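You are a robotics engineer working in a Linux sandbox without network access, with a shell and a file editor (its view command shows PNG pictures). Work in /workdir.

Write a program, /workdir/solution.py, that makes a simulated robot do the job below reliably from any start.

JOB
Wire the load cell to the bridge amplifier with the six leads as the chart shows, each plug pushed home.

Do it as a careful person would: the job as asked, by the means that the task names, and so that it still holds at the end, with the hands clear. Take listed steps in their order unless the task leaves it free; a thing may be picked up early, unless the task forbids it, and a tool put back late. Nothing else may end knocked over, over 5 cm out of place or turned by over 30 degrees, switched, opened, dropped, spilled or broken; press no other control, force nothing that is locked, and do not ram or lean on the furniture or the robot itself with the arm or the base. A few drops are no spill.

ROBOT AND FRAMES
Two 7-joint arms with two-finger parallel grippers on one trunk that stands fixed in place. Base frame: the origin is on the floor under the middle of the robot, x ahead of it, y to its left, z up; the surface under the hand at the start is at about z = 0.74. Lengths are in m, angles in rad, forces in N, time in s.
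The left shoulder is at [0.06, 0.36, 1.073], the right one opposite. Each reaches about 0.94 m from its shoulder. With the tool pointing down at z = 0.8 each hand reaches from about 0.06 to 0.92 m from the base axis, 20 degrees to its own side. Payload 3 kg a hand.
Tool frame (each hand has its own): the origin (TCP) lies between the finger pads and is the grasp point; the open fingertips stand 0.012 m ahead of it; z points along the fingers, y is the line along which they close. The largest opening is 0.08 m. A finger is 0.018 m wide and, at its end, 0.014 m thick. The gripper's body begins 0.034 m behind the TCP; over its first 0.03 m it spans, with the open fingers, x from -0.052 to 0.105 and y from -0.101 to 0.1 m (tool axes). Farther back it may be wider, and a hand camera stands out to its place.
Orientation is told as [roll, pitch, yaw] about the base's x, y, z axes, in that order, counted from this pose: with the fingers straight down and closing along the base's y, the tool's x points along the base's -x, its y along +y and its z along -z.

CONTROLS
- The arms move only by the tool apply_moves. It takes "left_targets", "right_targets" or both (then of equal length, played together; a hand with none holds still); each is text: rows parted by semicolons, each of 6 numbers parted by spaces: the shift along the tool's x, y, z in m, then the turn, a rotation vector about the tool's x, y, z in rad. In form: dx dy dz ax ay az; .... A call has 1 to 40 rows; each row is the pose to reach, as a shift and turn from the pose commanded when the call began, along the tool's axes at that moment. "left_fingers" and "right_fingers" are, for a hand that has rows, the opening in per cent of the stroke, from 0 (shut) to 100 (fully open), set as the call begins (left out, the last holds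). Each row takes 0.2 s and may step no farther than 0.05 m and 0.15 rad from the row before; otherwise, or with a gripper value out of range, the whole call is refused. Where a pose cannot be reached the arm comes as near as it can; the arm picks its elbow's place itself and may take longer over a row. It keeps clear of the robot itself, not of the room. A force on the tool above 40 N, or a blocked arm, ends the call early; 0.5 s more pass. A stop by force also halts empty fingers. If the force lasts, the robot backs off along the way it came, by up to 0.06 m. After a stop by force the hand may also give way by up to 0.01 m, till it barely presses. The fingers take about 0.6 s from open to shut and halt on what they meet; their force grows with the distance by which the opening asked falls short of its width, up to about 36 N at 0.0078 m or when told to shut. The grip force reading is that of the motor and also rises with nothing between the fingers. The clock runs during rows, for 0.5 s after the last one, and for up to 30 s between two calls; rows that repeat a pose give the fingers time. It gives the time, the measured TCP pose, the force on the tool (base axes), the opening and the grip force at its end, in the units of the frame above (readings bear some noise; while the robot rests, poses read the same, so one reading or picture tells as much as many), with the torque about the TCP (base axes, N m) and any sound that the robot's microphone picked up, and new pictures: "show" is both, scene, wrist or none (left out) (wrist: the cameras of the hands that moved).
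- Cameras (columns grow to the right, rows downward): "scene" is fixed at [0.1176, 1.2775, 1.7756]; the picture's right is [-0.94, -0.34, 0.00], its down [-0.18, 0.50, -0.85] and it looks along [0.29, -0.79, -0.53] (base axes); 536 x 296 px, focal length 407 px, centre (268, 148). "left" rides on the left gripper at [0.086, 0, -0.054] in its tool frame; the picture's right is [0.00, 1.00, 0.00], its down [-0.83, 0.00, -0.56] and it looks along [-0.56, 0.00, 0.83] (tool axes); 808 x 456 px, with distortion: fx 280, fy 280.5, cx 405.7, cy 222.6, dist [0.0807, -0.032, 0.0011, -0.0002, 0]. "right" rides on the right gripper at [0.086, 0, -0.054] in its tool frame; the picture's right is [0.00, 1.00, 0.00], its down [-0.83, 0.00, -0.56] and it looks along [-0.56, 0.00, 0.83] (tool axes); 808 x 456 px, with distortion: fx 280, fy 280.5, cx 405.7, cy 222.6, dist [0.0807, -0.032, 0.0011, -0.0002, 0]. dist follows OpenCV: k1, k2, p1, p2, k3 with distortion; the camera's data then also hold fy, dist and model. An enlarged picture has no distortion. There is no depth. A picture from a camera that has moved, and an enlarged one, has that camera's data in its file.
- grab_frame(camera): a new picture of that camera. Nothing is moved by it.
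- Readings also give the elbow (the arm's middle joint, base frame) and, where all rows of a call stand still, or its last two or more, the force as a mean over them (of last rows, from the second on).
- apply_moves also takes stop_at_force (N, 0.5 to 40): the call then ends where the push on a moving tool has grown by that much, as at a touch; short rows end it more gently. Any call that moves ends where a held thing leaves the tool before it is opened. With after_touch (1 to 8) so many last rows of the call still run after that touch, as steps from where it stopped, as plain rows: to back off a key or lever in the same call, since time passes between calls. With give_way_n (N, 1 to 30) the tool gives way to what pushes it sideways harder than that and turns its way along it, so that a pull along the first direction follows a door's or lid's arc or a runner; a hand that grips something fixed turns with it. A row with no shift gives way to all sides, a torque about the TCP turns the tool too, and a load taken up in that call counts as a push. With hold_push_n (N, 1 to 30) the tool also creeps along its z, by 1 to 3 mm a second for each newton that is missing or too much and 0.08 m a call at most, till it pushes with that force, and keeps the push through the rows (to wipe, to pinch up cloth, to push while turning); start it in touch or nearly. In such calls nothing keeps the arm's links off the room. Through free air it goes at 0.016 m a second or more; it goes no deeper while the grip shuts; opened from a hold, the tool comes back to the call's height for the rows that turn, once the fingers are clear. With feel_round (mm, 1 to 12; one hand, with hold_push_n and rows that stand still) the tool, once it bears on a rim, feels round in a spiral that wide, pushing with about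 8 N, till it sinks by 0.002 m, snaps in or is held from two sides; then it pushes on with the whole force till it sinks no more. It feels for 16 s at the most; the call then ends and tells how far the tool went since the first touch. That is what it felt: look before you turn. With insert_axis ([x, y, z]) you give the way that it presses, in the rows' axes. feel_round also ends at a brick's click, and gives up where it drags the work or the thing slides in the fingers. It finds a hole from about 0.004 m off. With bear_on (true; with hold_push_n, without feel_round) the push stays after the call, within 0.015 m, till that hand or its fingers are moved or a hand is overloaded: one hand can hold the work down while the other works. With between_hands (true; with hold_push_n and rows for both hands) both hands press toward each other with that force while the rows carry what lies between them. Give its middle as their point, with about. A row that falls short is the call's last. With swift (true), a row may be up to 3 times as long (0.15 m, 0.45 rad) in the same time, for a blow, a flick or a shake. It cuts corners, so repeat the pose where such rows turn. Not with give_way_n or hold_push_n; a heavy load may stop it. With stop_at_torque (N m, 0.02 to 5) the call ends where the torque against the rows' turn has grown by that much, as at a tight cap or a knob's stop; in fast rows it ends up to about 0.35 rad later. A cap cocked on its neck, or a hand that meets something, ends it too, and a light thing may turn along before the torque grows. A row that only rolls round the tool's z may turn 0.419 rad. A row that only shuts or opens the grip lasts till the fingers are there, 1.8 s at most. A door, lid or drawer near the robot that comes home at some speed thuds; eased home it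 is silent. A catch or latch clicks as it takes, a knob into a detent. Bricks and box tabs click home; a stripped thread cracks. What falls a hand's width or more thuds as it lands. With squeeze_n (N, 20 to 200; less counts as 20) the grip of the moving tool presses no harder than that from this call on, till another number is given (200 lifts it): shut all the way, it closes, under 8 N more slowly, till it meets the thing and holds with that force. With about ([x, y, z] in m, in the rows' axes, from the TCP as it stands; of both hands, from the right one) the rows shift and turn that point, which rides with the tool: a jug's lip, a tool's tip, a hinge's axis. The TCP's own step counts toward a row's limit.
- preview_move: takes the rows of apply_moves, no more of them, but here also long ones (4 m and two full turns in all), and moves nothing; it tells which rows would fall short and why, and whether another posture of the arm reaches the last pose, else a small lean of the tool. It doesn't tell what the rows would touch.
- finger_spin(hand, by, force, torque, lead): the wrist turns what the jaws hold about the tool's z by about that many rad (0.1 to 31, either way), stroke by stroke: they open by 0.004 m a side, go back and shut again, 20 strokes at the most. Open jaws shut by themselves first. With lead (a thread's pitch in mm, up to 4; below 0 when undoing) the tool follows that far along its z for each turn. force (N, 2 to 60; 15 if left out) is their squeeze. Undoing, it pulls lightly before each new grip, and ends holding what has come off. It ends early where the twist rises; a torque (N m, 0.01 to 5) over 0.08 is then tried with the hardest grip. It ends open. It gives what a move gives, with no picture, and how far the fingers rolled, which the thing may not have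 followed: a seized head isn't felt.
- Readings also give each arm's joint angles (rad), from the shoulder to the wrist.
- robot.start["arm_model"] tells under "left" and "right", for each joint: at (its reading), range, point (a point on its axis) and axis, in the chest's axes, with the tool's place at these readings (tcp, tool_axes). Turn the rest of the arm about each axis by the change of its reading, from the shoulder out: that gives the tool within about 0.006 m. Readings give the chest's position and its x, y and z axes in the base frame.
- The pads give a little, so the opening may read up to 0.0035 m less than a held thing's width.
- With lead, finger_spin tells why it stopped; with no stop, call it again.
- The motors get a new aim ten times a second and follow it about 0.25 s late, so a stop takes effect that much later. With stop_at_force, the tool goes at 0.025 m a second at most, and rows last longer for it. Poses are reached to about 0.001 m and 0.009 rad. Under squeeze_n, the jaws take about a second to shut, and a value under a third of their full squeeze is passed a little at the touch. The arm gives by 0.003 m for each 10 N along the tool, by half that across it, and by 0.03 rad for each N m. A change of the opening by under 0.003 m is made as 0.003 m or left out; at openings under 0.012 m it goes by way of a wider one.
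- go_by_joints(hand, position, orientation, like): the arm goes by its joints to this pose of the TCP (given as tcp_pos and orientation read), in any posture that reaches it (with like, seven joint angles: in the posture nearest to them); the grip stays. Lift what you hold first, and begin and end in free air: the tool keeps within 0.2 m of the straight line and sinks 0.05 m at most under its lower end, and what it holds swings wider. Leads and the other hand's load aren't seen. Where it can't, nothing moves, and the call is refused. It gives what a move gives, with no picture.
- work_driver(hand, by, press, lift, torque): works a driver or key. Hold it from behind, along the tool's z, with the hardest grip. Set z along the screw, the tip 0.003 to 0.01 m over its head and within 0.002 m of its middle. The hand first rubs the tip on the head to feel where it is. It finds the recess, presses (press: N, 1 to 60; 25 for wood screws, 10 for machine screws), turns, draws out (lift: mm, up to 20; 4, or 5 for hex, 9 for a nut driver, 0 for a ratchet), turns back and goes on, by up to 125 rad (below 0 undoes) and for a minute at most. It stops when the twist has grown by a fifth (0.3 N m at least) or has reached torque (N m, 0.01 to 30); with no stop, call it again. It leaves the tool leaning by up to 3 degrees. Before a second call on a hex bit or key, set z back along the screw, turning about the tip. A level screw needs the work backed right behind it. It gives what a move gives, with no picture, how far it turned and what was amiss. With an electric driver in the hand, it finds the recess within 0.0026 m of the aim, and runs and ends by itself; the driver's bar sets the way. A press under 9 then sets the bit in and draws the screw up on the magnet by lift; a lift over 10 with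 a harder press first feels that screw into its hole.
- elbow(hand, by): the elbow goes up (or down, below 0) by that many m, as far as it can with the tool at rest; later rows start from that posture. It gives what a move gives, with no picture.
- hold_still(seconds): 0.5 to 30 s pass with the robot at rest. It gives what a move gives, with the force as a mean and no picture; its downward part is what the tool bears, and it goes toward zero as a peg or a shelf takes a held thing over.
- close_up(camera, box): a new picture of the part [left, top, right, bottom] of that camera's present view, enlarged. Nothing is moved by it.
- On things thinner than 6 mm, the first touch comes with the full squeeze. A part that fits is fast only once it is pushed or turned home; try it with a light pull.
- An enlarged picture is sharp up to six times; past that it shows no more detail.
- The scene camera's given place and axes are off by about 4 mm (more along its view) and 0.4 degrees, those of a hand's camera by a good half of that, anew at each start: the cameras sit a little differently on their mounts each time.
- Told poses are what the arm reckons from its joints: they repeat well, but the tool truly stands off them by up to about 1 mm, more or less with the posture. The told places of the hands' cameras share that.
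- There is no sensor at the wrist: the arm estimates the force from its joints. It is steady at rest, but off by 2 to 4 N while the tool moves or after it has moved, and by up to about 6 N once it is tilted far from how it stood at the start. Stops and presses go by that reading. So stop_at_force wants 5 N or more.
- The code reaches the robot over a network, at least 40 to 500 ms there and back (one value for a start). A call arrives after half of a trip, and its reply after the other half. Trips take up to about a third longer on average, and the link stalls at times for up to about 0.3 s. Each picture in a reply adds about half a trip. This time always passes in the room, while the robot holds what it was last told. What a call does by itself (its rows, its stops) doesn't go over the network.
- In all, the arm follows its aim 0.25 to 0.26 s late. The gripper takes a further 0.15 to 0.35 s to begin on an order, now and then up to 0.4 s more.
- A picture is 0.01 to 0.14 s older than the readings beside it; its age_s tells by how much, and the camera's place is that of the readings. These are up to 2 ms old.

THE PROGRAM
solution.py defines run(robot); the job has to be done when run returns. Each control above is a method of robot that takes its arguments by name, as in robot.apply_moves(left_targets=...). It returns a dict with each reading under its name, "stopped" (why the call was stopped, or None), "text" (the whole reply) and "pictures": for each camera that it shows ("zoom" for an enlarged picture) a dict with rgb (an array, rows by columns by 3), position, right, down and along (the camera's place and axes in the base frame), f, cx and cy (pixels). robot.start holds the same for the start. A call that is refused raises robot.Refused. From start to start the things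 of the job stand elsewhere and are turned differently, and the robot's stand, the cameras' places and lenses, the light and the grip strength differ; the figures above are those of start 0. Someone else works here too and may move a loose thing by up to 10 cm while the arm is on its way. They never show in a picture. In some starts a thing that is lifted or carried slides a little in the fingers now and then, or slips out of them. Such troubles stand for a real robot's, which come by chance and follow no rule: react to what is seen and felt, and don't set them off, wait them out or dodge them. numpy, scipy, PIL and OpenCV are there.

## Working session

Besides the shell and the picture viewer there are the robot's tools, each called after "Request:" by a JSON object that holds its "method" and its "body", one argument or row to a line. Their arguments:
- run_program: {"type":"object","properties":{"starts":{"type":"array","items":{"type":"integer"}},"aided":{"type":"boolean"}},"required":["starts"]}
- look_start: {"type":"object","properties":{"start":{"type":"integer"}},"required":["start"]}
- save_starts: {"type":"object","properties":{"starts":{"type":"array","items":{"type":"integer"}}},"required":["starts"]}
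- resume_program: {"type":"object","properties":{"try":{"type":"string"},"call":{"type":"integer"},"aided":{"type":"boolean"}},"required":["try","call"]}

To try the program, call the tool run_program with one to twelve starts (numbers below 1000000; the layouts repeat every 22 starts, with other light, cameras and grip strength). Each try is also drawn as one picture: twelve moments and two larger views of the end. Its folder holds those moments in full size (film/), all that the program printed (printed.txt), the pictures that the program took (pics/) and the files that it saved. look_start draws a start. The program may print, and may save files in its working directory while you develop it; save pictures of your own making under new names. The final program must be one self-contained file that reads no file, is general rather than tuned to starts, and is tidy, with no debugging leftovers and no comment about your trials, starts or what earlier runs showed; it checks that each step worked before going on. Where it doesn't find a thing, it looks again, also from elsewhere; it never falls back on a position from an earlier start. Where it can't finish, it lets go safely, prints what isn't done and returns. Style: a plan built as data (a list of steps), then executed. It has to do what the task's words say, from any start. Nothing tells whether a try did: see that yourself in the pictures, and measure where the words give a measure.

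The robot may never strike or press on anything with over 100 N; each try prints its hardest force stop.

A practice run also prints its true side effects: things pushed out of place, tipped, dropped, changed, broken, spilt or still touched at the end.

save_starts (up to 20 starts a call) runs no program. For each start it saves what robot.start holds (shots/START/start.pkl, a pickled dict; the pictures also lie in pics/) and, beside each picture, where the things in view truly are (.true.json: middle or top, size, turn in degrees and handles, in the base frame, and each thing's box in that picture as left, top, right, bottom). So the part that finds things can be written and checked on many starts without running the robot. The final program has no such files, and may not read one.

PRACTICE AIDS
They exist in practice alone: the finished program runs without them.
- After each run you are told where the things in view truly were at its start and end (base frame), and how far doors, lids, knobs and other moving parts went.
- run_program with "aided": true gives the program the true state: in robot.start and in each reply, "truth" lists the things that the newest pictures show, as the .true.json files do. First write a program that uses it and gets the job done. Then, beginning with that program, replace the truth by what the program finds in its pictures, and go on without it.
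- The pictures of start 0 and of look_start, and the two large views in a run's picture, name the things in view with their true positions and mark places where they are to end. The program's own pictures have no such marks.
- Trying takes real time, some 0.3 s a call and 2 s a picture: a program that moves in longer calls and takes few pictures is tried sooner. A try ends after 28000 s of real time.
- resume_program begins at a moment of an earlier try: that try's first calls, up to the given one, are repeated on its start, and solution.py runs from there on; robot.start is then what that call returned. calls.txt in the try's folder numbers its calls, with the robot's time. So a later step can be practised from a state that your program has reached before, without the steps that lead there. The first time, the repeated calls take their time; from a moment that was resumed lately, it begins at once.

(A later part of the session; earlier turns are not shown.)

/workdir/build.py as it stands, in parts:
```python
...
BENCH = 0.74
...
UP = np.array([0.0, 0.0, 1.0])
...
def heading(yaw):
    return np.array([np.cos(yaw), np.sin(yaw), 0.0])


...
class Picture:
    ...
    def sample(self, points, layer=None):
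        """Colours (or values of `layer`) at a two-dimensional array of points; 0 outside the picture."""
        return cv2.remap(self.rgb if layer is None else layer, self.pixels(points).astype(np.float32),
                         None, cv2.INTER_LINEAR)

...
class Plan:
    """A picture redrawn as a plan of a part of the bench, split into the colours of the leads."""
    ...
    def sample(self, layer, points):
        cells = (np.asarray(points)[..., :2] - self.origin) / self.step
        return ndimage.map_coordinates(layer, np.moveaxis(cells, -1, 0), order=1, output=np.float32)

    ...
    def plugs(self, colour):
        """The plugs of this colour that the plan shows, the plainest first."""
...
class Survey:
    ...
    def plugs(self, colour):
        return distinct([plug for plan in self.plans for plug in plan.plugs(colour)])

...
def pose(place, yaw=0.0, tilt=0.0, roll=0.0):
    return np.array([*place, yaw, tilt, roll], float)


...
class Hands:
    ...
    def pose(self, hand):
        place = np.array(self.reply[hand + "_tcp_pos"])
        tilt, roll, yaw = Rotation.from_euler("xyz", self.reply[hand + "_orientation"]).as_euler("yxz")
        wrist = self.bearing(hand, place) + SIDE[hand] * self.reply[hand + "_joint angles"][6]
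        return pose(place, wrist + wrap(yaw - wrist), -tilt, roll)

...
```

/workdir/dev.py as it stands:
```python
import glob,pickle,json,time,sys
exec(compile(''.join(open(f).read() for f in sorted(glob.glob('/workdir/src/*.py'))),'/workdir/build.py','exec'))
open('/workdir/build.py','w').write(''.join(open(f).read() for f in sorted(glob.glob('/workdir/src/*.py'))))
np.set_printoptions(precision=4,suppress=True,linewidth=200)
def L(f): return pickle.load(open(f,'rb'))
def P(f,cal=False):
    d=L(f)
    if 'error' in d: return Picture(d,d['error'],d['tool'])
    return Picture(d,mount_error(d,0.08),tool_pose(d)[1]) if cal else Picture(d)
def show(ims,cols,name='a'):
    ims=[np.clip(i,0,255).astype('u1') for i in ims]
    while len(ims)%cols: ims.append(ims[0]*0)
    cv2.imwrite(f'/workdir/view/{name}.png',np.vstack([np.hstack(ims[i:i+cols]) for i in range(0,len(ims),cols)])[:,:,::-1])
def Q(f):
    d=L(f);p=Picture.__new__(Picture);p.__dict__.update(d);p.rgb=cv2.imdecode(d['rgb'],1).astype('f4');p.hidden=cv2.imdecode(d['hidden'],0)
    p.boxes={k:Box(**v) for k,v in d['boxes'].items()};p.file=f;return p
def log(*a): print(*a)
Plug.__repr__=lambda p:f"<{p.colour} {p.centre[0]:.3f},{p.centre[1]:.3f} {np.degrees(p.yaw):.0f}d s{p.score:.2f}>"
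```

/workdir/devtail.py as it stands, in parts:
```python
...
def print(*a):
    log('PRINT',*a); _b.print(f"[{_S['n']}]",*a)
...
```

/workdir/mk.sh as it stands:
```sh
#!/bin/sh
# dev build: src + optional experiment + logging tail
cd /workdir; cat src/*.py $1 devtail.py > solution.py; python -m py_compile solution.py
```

Request:
{"method": "run_program", "body": {
  "starts": [2]
}}

```text
start 2: the program ran to its end; ended at 67 s after 40 calls; force stops 2, the hardest at 40 N; side effects: none; picture: runs/021_start2/film.png
truly, at the start (base frame, m): red lead middle [0.674, 0.193, 0.742]; red plug middle [0.64, 0.331, 0.746], turned 26.0 degrees; red plug middle [0.686, 0.335, 0.746], turned -179.0 degrees; blue lead middle [0.546, -0.29, 0.742]; blue plug middle [0.544, -0.149, 0.746], turned 10.0 degrees; blue plug middle [0.589, -0.155, 0.746], turned 168.0 degrees; green lead middle [0.663, -0.084, 0.742]; green plug middle [0.62, 0.051, 0.746], turned -176.0 degrees; green plug middle [0.666, 0.058, 0.746], turned -177.0 degrees; white lead middle [0.651, -0.378, 0.742]; white plug middle [0.619, -0.24, 0.746], turned 180.0 degrees; white plug middle [0.665, -0.237, 0.746], turned 178.0 degrees; yellow lead middle [0.505, 0.222, 0.742]; yellow plug middle [0.437, 0.347, 0.746], turned -173.0 degrees; yellow plug middle [0.481, 0.362, 0.746], turned 25.0 degrees; black lead middle [0.481, -0.077, 0.742]
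truly, at the end (base frame, m): red lead middle [0.674, 0.193, 0.742]; red plug middle [0.64, 0.331, 0.746], turned 26.0 degrees; red plug middle [0.686, 0.335, 0.746], turned -179.0 degrees; blue lead middle [0.546, -0.29, 0.742]; blue plug middle [0.544, -0.149, 0.746], turned 10.0 degrees; blue plug middle [0.589, -0.155, 0.746], turned 168.0 degrees; green lead middle [0.663, -0.084, 0.742]; green plug middle [0.62, 0.051, 0.746], turned -176.0 degrees; green plug middle [0.666, 0.058, 0.746], turned -177.0 degrees; white lead middle [0.651, -0.378, 0.742]; white plug middle [0.619, -0.24, 0.746], turned 180.0 degrees; white plug middle [0.665, -0.237, 0.746], turned 178.0 degrees; yellow lead middle [0.505, 0.222, 0.742]; black lead middle [0.481, -0.077, 0.742]; black plug middle [0.478, 0.064, 0.746], turned 168.0 degrees; bridge amplifier middle [0.797, -0.118, 0.793], turned -91.0 degrees
[7] 0 25 [-0.0179  0.0004  0.0483] edge in tool [-0.0411 -0.0003 -0.0456] [-0.7 -2.2  3.4] True
[11] 0 25 [-0.0238 -0.0003  0.0456] edge in tool [-0.0475  0.0004 -0.0456] [-0.1 -1.7  3. ] True
[15] 0 15 [-0.0234 -0.0001  0.0538] edge in tool [-0.0363  0.0003 -0.0454] [ 0.7 -2.4  0.4] True
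[19] 0 15 [-0.0294 -0.0006  0.0517] edge in tool [-0.0432  0.0007 -0.0454] [-1.2  0.9 -3. ] True
[23] 0 15 [-0.0359 -0.0002  0.05  ] edge in tool [-0.0496  0.0005 -0.0456] [0.  1.1 0.3] True
[27] 0 5 [-0.0242 -0.0006  0.0594] edge in tool [-0.0285  0.0005 -0.0451] [ 1.3 -0.2 -1.7] True
[31] -0.0925 15 [-0.0235 -0.0922  0.0538] edge in tool [-0.0365 -0.0003 -0.0453] [ 1.9 -0.8  1. ] True
[35] -0.0925 20 [-0.024  -0.0919  0.05  ] edge in tool [-0.0422 -0.0006 -0.0453] [-0.6 -0.5  1. ] True
[39] 0.0925 15 [-0.0238  0.0927  0.0533] edge in tool [-0.0371 -0.0002 -0.0456] [0.3 0.7 1.7] True
```

```bash
cd /workdir && grep '!' runs/021_start2/log.txt | cut -c1-260
```

```text
[7 12s]    ! stopped in row 12 (right hand): the force on the tool changed by as much as was asked; the commanded pose now lies on the row's line, as far along as the tool got []
[11 18s]    ! stopped in row 13 (right hand): the force on the tool changed by as much as was asked; the commanded pose now lies on the row's line, as far along as the tool got []
[15 25s]    ! stopped in row 13 (right hand): the force on the tool changed by as much as was asked; the commanded pose now lies on the row's line, as far along as the tool got []
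[19 31s]    ! stopped in row 14 (right hand): the force on the tool changed by as much as was asked; the commanded pose now lies on the row's line, as far along as the tool got []
[23 38s]    ! stopped in row 14 (right hand): the force on the tool passed its limit at 40 N (the readings are from after the stop); the commanded pose is now the measured one []
[27 44s]    ! stopped in row 12 (right hand): the force on the tool passed its limit at 40 N (the readings are from after the stop); the commanded pose is now the measured one []
[31 51s]    ! stopped in row 13 (right hand): the force on the tool changed by as much as was asked; the commanded pose now lies on the row's line, as far along as the tool got []
[35 57s]    ! stopped in row 13 (right hand): the force on the tool changed by as much as was asked; the commanded pose now lies on the row's line, as far along as the tool got []
[39 66s]    ! stopped in row 13 (right hand): the force on the tool changed by as much as was asked; the commanded pose now lies on the row's line, as far along as the tool got []
```

```bash
cd /workdir
cat > /tmp/p.py <<'E'
from dev import *
ims=[]
for f,c in (('p0030','green'),('p0050','green'),('p0128','green'),('p0180','white'),('p0237','red'),('p0224','red')):
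    p=Q(glob.glob(f'runs/015_start2/{f}*')[0]);m=p.pose[:3]*[1,1,0]+BENCH*UP
    q=min(Plan(p,m,0.06,0.0005).plugs(c),key=lambda q:np.linalg.norm(q.centre-m))
    t=min([np.array(t['centre']) for t in p.truth if t['name']==c+' plug'],key=lambda t:np.linalg.norm(t-m))
    print(q,(t-q.centre)@heading(q.yaw),(t-q.centre)@heading(q.yaw+np.pi/2),t[2])
    a,b=np.meshgrid(np.arange(0.035,-0.04,-0.0001),np.arange(0.0125,-0.0125,-0.0001),indexing='ij')
    im=p.sample(q.centre+a[...,None]*heading(q.yaw)+b[...,None]*heading(q.yaw+np.pi/2))*1.5
    im[::50,:20]=255;im[350,:60]=255;im[-20:,25::50]=255
    ims.append(im)
show(ims,6)
E
python /tmp/p.py
```

```text
<green 0.610,-0.048 -69d s0.86> 0.004960416957206008 -0.0005826586488758847 0.746
<green 0.460,-0.255 -61d s0.85> 0.005346087067654383 -0.0006907242815511943 0.746
<green 0.555,-0.087 31d s0.87> 0.003801728318360041 -0.0007572378433909874 0.746
<white 0.478,0.092 -169d s0.74> 0.00428405344037742 0.0003278092170276737 0.746
<red 0.460,0.114 9d s0.63> 0.0034836624915374525 0.00022033802370078509 0.749
<red 0.686,0.331 95d s0.84> 0.004156602455802422 7.1851471936559e-06 0.746
```

View /workdir/view/a.png

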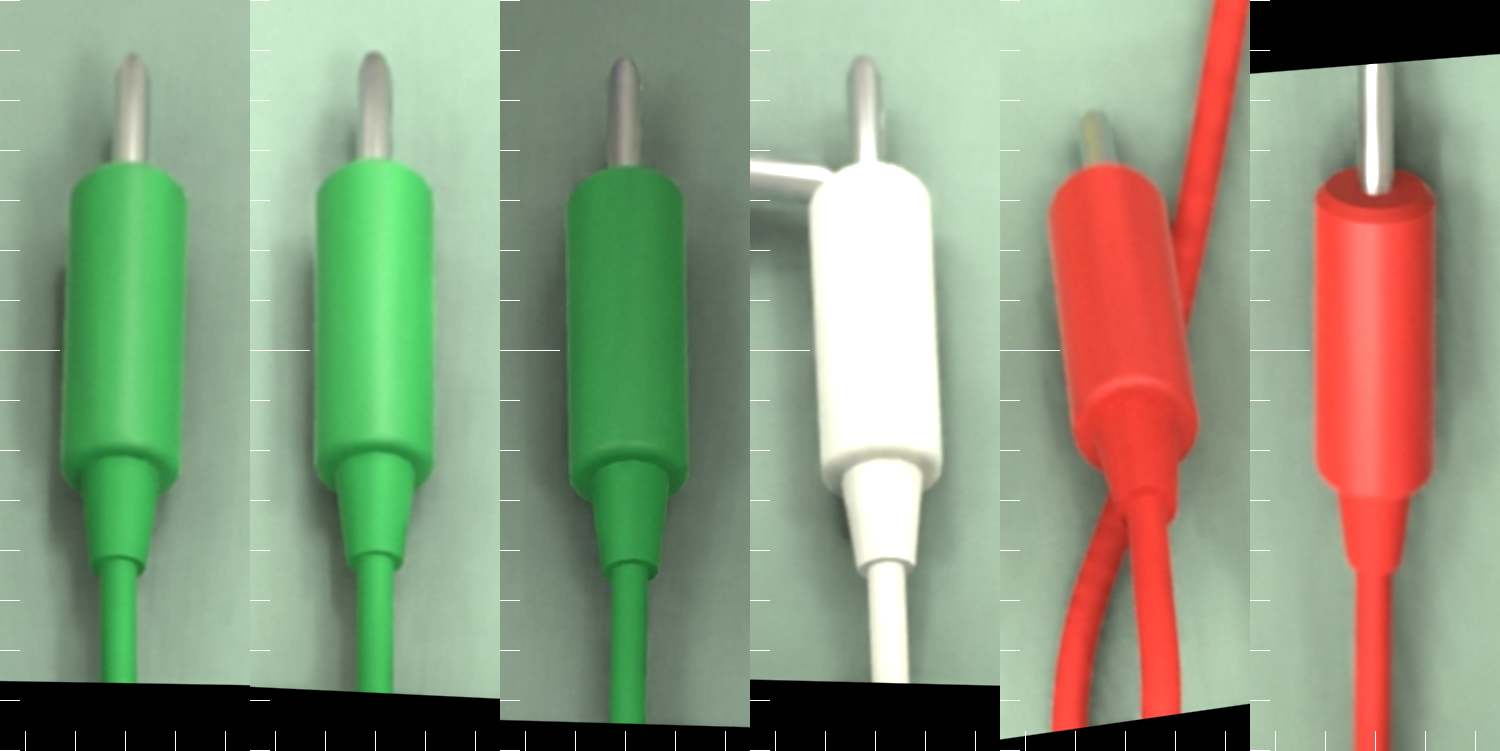

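```bash
cd /workdir && wc -l src/* dev*.py mk.sh
```

```text
   52 src/10_head.py
   98 src/20_picture.py
  135 src/30_box.py
  159 src/40_leads.py
  120 src/50_hands.py
  114 src/60_grips.py
  214 src/70_job.py
   18 dev.py
   15 devres.py
   37 devtail.py
    3 mk.sh
  965 total
```

```bash
cd /workdir && cat src/10_head.py src/20_picture.py src/30_box.py
```

```text
"""Wire the load cell to the bridge amplifier with the six leads of the hook-up chart."""

from dataclasses import dataclass, field

import cv2
import numpy as np
from scipy import ndimage
from scipy.optimize import least_squares
from scipy.sparse.csgraph import shortest_path
from scipy.spatial.transform import Rotation

# The hook-up chart (load cell socket, lead, amplifier socket) and the panels' labels from left to right.
CHART = [("1", "red", "EXC+"), ("2", "blue", "SEN+"), ("3", "green", "SIG+"),
         ("4", "white", "SIG-"), ("5", "yellow", "SEN-"), ("6", "black", "EXC-")]
LABELS = {"cell": ["1", "2", "3", "4", "5", "6"],
          "amplifier": ["EXC+", "EXC-", "SEN+", "SEN-", "SIG+", "SIG-"]}
COLOURS = [colour for _, colour, _ in CHART]

# Sizes of the things, in m.
BENCH = 0.74
BOX_WIDTH, BOX_DEPTH = 0.236, 0.10
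BOX_HEIGHT = {"cell": 0.083, "amplifier": 0.107}
SOCKET_PITCH, SOCKET_HEIGHT, SOCKET_RADIUS = 0.037, 0.040, 0.0093
PIN, BODY, SLEEVE = 0.014, 0.030, 0.007
PLUG_RADIUS, CORD_LENGTH = 0.006, 0.45

HANDS = ("left", "right")
UP = np.array([0.0, 0.0, 1.0])
FINGERS_DOWN = np.diag([-1.0, 1.0, -1.0])
CAMERA_MOUNT = np.array([0.0857, 0.0, -0.0547])
CAMERA_AXES = np.array([[0.0, 1.0, 0.0], [-0.8268, 0.0, -0.5624], [-0.5624, 0.0, 0.8268]])
STROKE = 0.08
rad = np.radians


def unit(v):
    return np.asarray(v, float) / np.linalg.norm(v)


def heading(yaw):
    return np.array([np.cos(yaw), np.sin(yaw), 0.0])


def wrap(angle):
    return (angle + np.pi) % (2 * np.pi) - np.pi


def attitude(yaw, tilt=0.0, roll=0.0):
    """Tool axes with the camera trailing the heading `yaw` and the fingers swung ahead by `tilt`."""
    return Rotation.from_euler("yxz", [-tilt, roll, yaw]).as_matrix() @ FINGERS_DOWN


# ---------------------------------------------------------------- pictures

class Picture:
    """A camera picture with the geometry that ties it to the base frame."""

    def __init__(self, data, error=np.zeros(6), tool=np.eye(3)):
        """`error` is the camera's shift and turn on its mount, along the axes `tool`."""
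        self.rgb = np.asarray(data["rgb"], np.float32)
        self.axes = Rotation.from_rotvec(tool @ error[3:]).apply([data["right"], data["down"], data["along"]])
        self.position = np.asarray(data["position"], float) + tool @ error[:3]
        self.hidden = np.zeros(self.rgb.shape[:2], np.uint8)
        self.f = np.array([data["f"], data.get("fy") or data["f"]], float)
        self.centre = np.array([data["cx"], data["cy"]], float)
        self.dist = np.zeros(5) if data.get("dist") is None else np.asarray(data["dist"], float)
        self.size = np.array(self.rgb.shape[1::-1])

    def pixels(self, points):
        """Pixel of each point; points that the lens cannot see fall far outside the picture."""
        local = (np.asarray(points, float) - self.position) @ self.axes.T
        depth = np.maximum(local[..., 2], 1e-4)
        x, y = local[..., 0] / depth, local[..., 1] / depth
        r2 = x * x + y * y
        if self.dist.any():
            k1, k2, p1, p2, k3 = self.dist
            gain = 1 + r2 * (k1 + r2 * (k2 + r2 * k3))
            x, y = (x * gain + 2 * p1 * x * y + p2 * (r2 + 2 * x * x),
                    y * gain + p1 * (r2 + 2 * y * y) + 2 * p2 * x * y)
        return np.where((r2 < 3.0)[..., None], np.stack([x, y], -1) * self.f + self.centre, -1e4)

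    def rays(self, pixels):
        matrix = np.array([[self.f[0], 0, self.centre[0]], [0, self.f[1], self.centre[1]], [0, 0, 1]])
        flat = cv2.undistortPointsIter(np.asarray(pixels, float).reshape(-1, 1, 2), matrix, self.dist,
                                       None, None, (3, 30, 1e-9)).reshape(-1, 2)
        return np.c_[flat, np.ones(len(flat))] @ self.axes

    def slide(self, points, origin, normal):
        """The points moved along their lines of sight into a plane."""
        sight = np.asarray(points, float) - self.position
        return self.position + sight * ((origin - self.position) @ normal / (sight @ normal))[..., None]

    def shows(self, points, margin=1):
        pixels = self.pixels(points)
        return ((pixels >= margin) & (pixels <= self.size - 1 - margin)).all(-1)

    def sample(self, points, layer=None):
        """Colours (or values of `layer`) at a two-dimensional array of points; 0 outside the picture."""
        return cv2.remap(self.rgb if layer is None else layer, self.pixels(points).astype(np.float32),
                         None, cv2.INTER_LINEAR)

    def hide(self, corners):
        """Mark what lies behind the convex body with these corners as not seen."""
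        blend = np.linspace(0, 1, 9)[:, None, None, None]
        pixels = self.pixels(corners[:, None] * blend + corners[None, :] * (1 - blend)).reshape(-1, 2)
        pixels = pixels[pixels[:, 0] > -9e3]
        if len(pixels) > 2:
            cv2.fillConvexPoly(self.hidden, cv2.convexHull(pixels.round().astype(np.int32)), 1)


def corners(low, high):
    return np.array([[x, y, z] for x in (low[0], high[0]) for y in (low[1], high[1]) for z in (low[2], high[2])])


def tool_pose(data):
    """Place and axes of the tool whose camera took this (not enlarged) picture."""
    axes = np.array([data["right"], data["down"], data["along"]]).T @ CAMERA_AXES
    return np.asarray(data["position"]) - axes @ CAMERA_MOUNT, axes


def mount_error(data, opening):
    """How a hand camera sits on its mount, from where it sees the edges of the finger pads."""
    picture, (place, axes) = Picture(data), tool_pose(data)
    shade = np.log(cv2.GaussianBlur(picture.rgb.mean(-1), (0, 0), 0.7) + 10)
    offsets = np.arange(-21, 21.1, 0.25)
    shifts = np.stack(np.meshgrid(offsets, offsets), -1).reshape(-1, 1, 2)
    run = np.linspace(0.001, 0.013, 20)[:, None]
    marks, seen = [], []
    for side in (1, -1):
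        corner = np.array([0.009, side * (opening / 2 + 0.0093), -0.0056])
        edges = np.r_[corner + run * [0, 0, 1], corner - [0, side * 0.001, 0] - run * [1, 0, 0]]
        finger, pad = (cv2.remap(shade, (picture.pixels(place + (edges + [0, side * d, 0]) @ axes.T) + shifts)
                                 .astype(np.float32), None, cv2.INTER_LINEAR) for d in (0.0007, -0.0007))
        score = np.sqrt((finger - pad).reshape(len(shifts), 2, -1).mean(-1).clip(0).prod(-1))
        marks.append(place + axes @ corner)
        seen.append(picture.pixels(marks[-1]) + np.average(shifts[:, 0], 0, (score - 0.85 * score.max()).clip(1e-12)))

    def residuals(error):
        return np.r_[(Picture(data, error, axes).pixels(marks) - seen).ravel() / 0.25, error[:3] / 0.002, error[3:] / 0.004]

    return least_squares(residuals, np.zeros(6), x_scale=0.001).x


def peaks(score, least, spacing):
    """Row and column of the local maxima over `least`, the highest first."""
    top = cv2.dilate(score, np.ones((spacing, spacing), np.uint8))
    found = np.argwhere((score >= top) & (score > least))
    return found[np.argsort(-score[found[:, 0], found[:, 1]])]


# ---------------------------------------------------------------- the two instruments

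SOCKET_OFFSETS = (2.5 - np.arange(6)) * SOCKET_PITCH


@dataclass
class Box:
    """An instrument, placed by the middle of its socket row; `yaw` is the heading into its panel."""
    name: str
    middle: np.ndarray
    yaw: float
    slope: float = 0.0

    @property
    def inward(self):
        return heading(self.yaw)

    @property
    def leftward(self):
        return heading(self.yaw + np.pi / 2)

    def at(self, inward, leftward, height):
        """A point given from the foot of the panel's middle."""
        foot = np.array([self.middle[0], self.middle[1], BENCH])
        return foot + inward * self.inward + leftward * self.leftward + height * UP

    def world(self, points):
        return self.at(0, 0, 0) + np.asarray(points) @ np.array([self.inward, self.leftward, UP])

    def local(self, points):
        return (np.asarray(points) - self.at(0, 0, 0)) @ np.array([self.inward, self.leftward, UP]).T

    def sockets(self):
        return self.middle + SOCKET_OFFSETS[:, None] * (self.leftward + self.slope * UP)

    def blocks(self):
        """Low and high corners, in the box's frame, of the blocks that it is made of."""
        case = ([0, -BOX_WIDTH / 2, 0], [BOX_DEPTH, BOX_WIDTH / 2, BOX_HEIGHT[self.name]])
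        if self.name == "cell":
            return np.array([case, ([0.037, -0.06, 0], [0.063, 0.09, 0.12]), ([0.02, -0.075, 0], [0.08, -0.013, 0.122])])
        return np.array([case, ([-0.013, -0.104, 0.074], [0, -0.082, 0.098])])

    def distance(self, points):
        local = self.local(points)
        return np.min([np.linalg.norm(np.maximum(low - local, local - high).clip(0), axis=-1) for low, high in self.blocks()], 0)


def socket_template(name, step):
    offsets = np.arange(-0.012, 0.01201, step)
    radius = np.hypot(*np.meshgrid(offsets, offsets))
    disc, panel = (1.0, 0.25) if name == "cell" else (0.5, 1.0)
    shade = np.select([radius < 0.0023, radius < SOCKET_RADIUS - 0.0008, radius < SOCKET_RADIUS], [0.2, disc, 0.15], panel)
    return cv2.GaussianBlur(shade.astype(np.float32), (0, 0), 1.0)


def find_box(picture, name):
    """Search a picture for a whole row of six sockets of this instrument."""
    step, level = 0.001, np.array([0, 0, BENCH + SOCKET_HEIGHT])
    template = socket_template(name, step)
    ys, zs = np.arange(-0.6, 0.6, step), level[2] + np.arange(-0.024, 0.0241, step)
    spots = []
    for x in np.arange(0.60, 0.98, 0.015):
        grid = np.stack(np.broadcast_arrays(x, ys[None, :], zs[:, None]), -1)
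        strip = picture.sample(grid)
        score = cv2.matchTemplate(strip[..., :2].mean(-1), template, cv2.TM_CCOEFF_NORMED)
        for row, column in peaks(score, 0.55, 15):
            patch = strip[row:row + len(template), column:column + len(template)]
            panel = np.median(patch[:, [0, -1]].reshape(-1, 3), axis=0)
            if patch.sum(-1).min() > 0 and (panel[2] > 1.4 * panel[0]) == (name == "cell"):
                spot = grid[row + len(template) // 2, column + len(template) // 2]
                spots.append([*picture.slide(spot, level, UP), score[row, column]])
    if len(spots) < 6:
        return None
    spots = np.array(spots)
    apart = np.linalg.norm(spots[:, None, :3] - spots[None, :, :3], axis=-1)
    spots = spots[~((apart < 0.012) & (spots[None, :, 3] > spots[:, None, 3])).any(1)]
    best, best_score = None, 3.0
    for first in spots[:, :3]:
        for last in spots[:, :3]:
            span = first - last
            if abs(np.linalg.norm(span) / (5 * SOCKET_PITCH) - 1) > 0.09 or span[1] < 1.5 * abs(span[0]):
                continue
            miss = np.linalg.norm(np.linspace(first, last, 6)[:, None] - spots[None, :, :3], axis=-1)
            score = np.where(miss < 0.004, spots[:, 3], 0).max(1).sum()
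            if score > best_score:
                scale = 5 * SOCKET_PITCH / np.linalg.norm(span)
                middle = picture.position + ((first + last) / 2 - picture.position) * scale
                best, best_score = Box(name, middle, np.arctan2(-span[0], span[1])), score
    return best


def find_ring(picture, box, guess, reach):
    """Middle of the socket ring near `guess` on the panel, or None; a plug may hide a part of it."""
    step = 0.00025
    offsets = np.arange(-reach - 0.012, reach + 0.012, step)
    grid = guess + offsets[None, :, None] * box.leftward + offsets[:, None, None] * UP
    if not picture.shows(guess + 0.011 * np.array([box.leftward, -box.leftward, UP, -UP])).all():
        return None
    colour = np.log(cv2.GaussianBlur(picture.sample(grid), (0, 0), 1.2) + 8)
    panel = colour[..., 2] - colour[..., 0] if box.name == "cell" else colour.mean(-1)
    slope = np.stack(np.gradient(panel)[::-1], -1)
    slope /= np.linalg.norm(slope, axis=-1, keepdims=True) + 0.02
    span = np.arange(-44, 45) * step
    outward = np.stack(np.meshgrid(span, span), -1)
    radius = np.linalg.norm(outward, axis=-1, keepdims=True) + 1e-9
    weight = np.exp(-0.5 * ((radius - SOCKET_RADIUS) / 0.0003) ** 2)
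    score = cv2.matchTemplate(slope.astype(np.float32), (outward / radius * weight / weight.sum()).astype(np.float32),
                              cv2.TM_CCORR)
    if score.max() < 0.3:
        return None
    row, column = ndimage.center_of_mass(np.maximum(score - 0.85 * score.max(), 0))
    return guess + (offsets[44] + column * step) * box.leftward + (offsets[44] + row * step) * UP


def fit_box(box, pictures, reach=0.006):
    """The box's place fitted to the socket rings that the pictures show near it, or None."""
    seen = [(picture, index, ring) for picture in pictures for index, socket in enumerate(box.sockets())
            for ring in [find_ring(picture, box, socket, reach)] if ring is not None]
    if len({index for _, index, _ in seen}) < 3:
        return None

    def misses(x):
        sockets = Box(box.name, x[:3], x[3], x[4]).sockets()
        return np.array([np.cross(unit(ring - picture.position), sockets[index] - picture.position)
                         for picture, index, ring in seen])

    def residuals(x):
        return np.r_[misses(x).ravel() / 0.0002, (x[2] - BENCH - SOCKET_HEIGHT) / 0.003, x[4] / 0.004]

    x = least_squares(residuals, np.r_[box.middle, box.yaw, box.slope], loss="soft_l1", x_scale=0.001).x
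    if np.median(np.linalg.norm(misses(x), axis=1)) > 0.001:
        return None
    return Box(box.name, x[:3], x[3], x[4])
```

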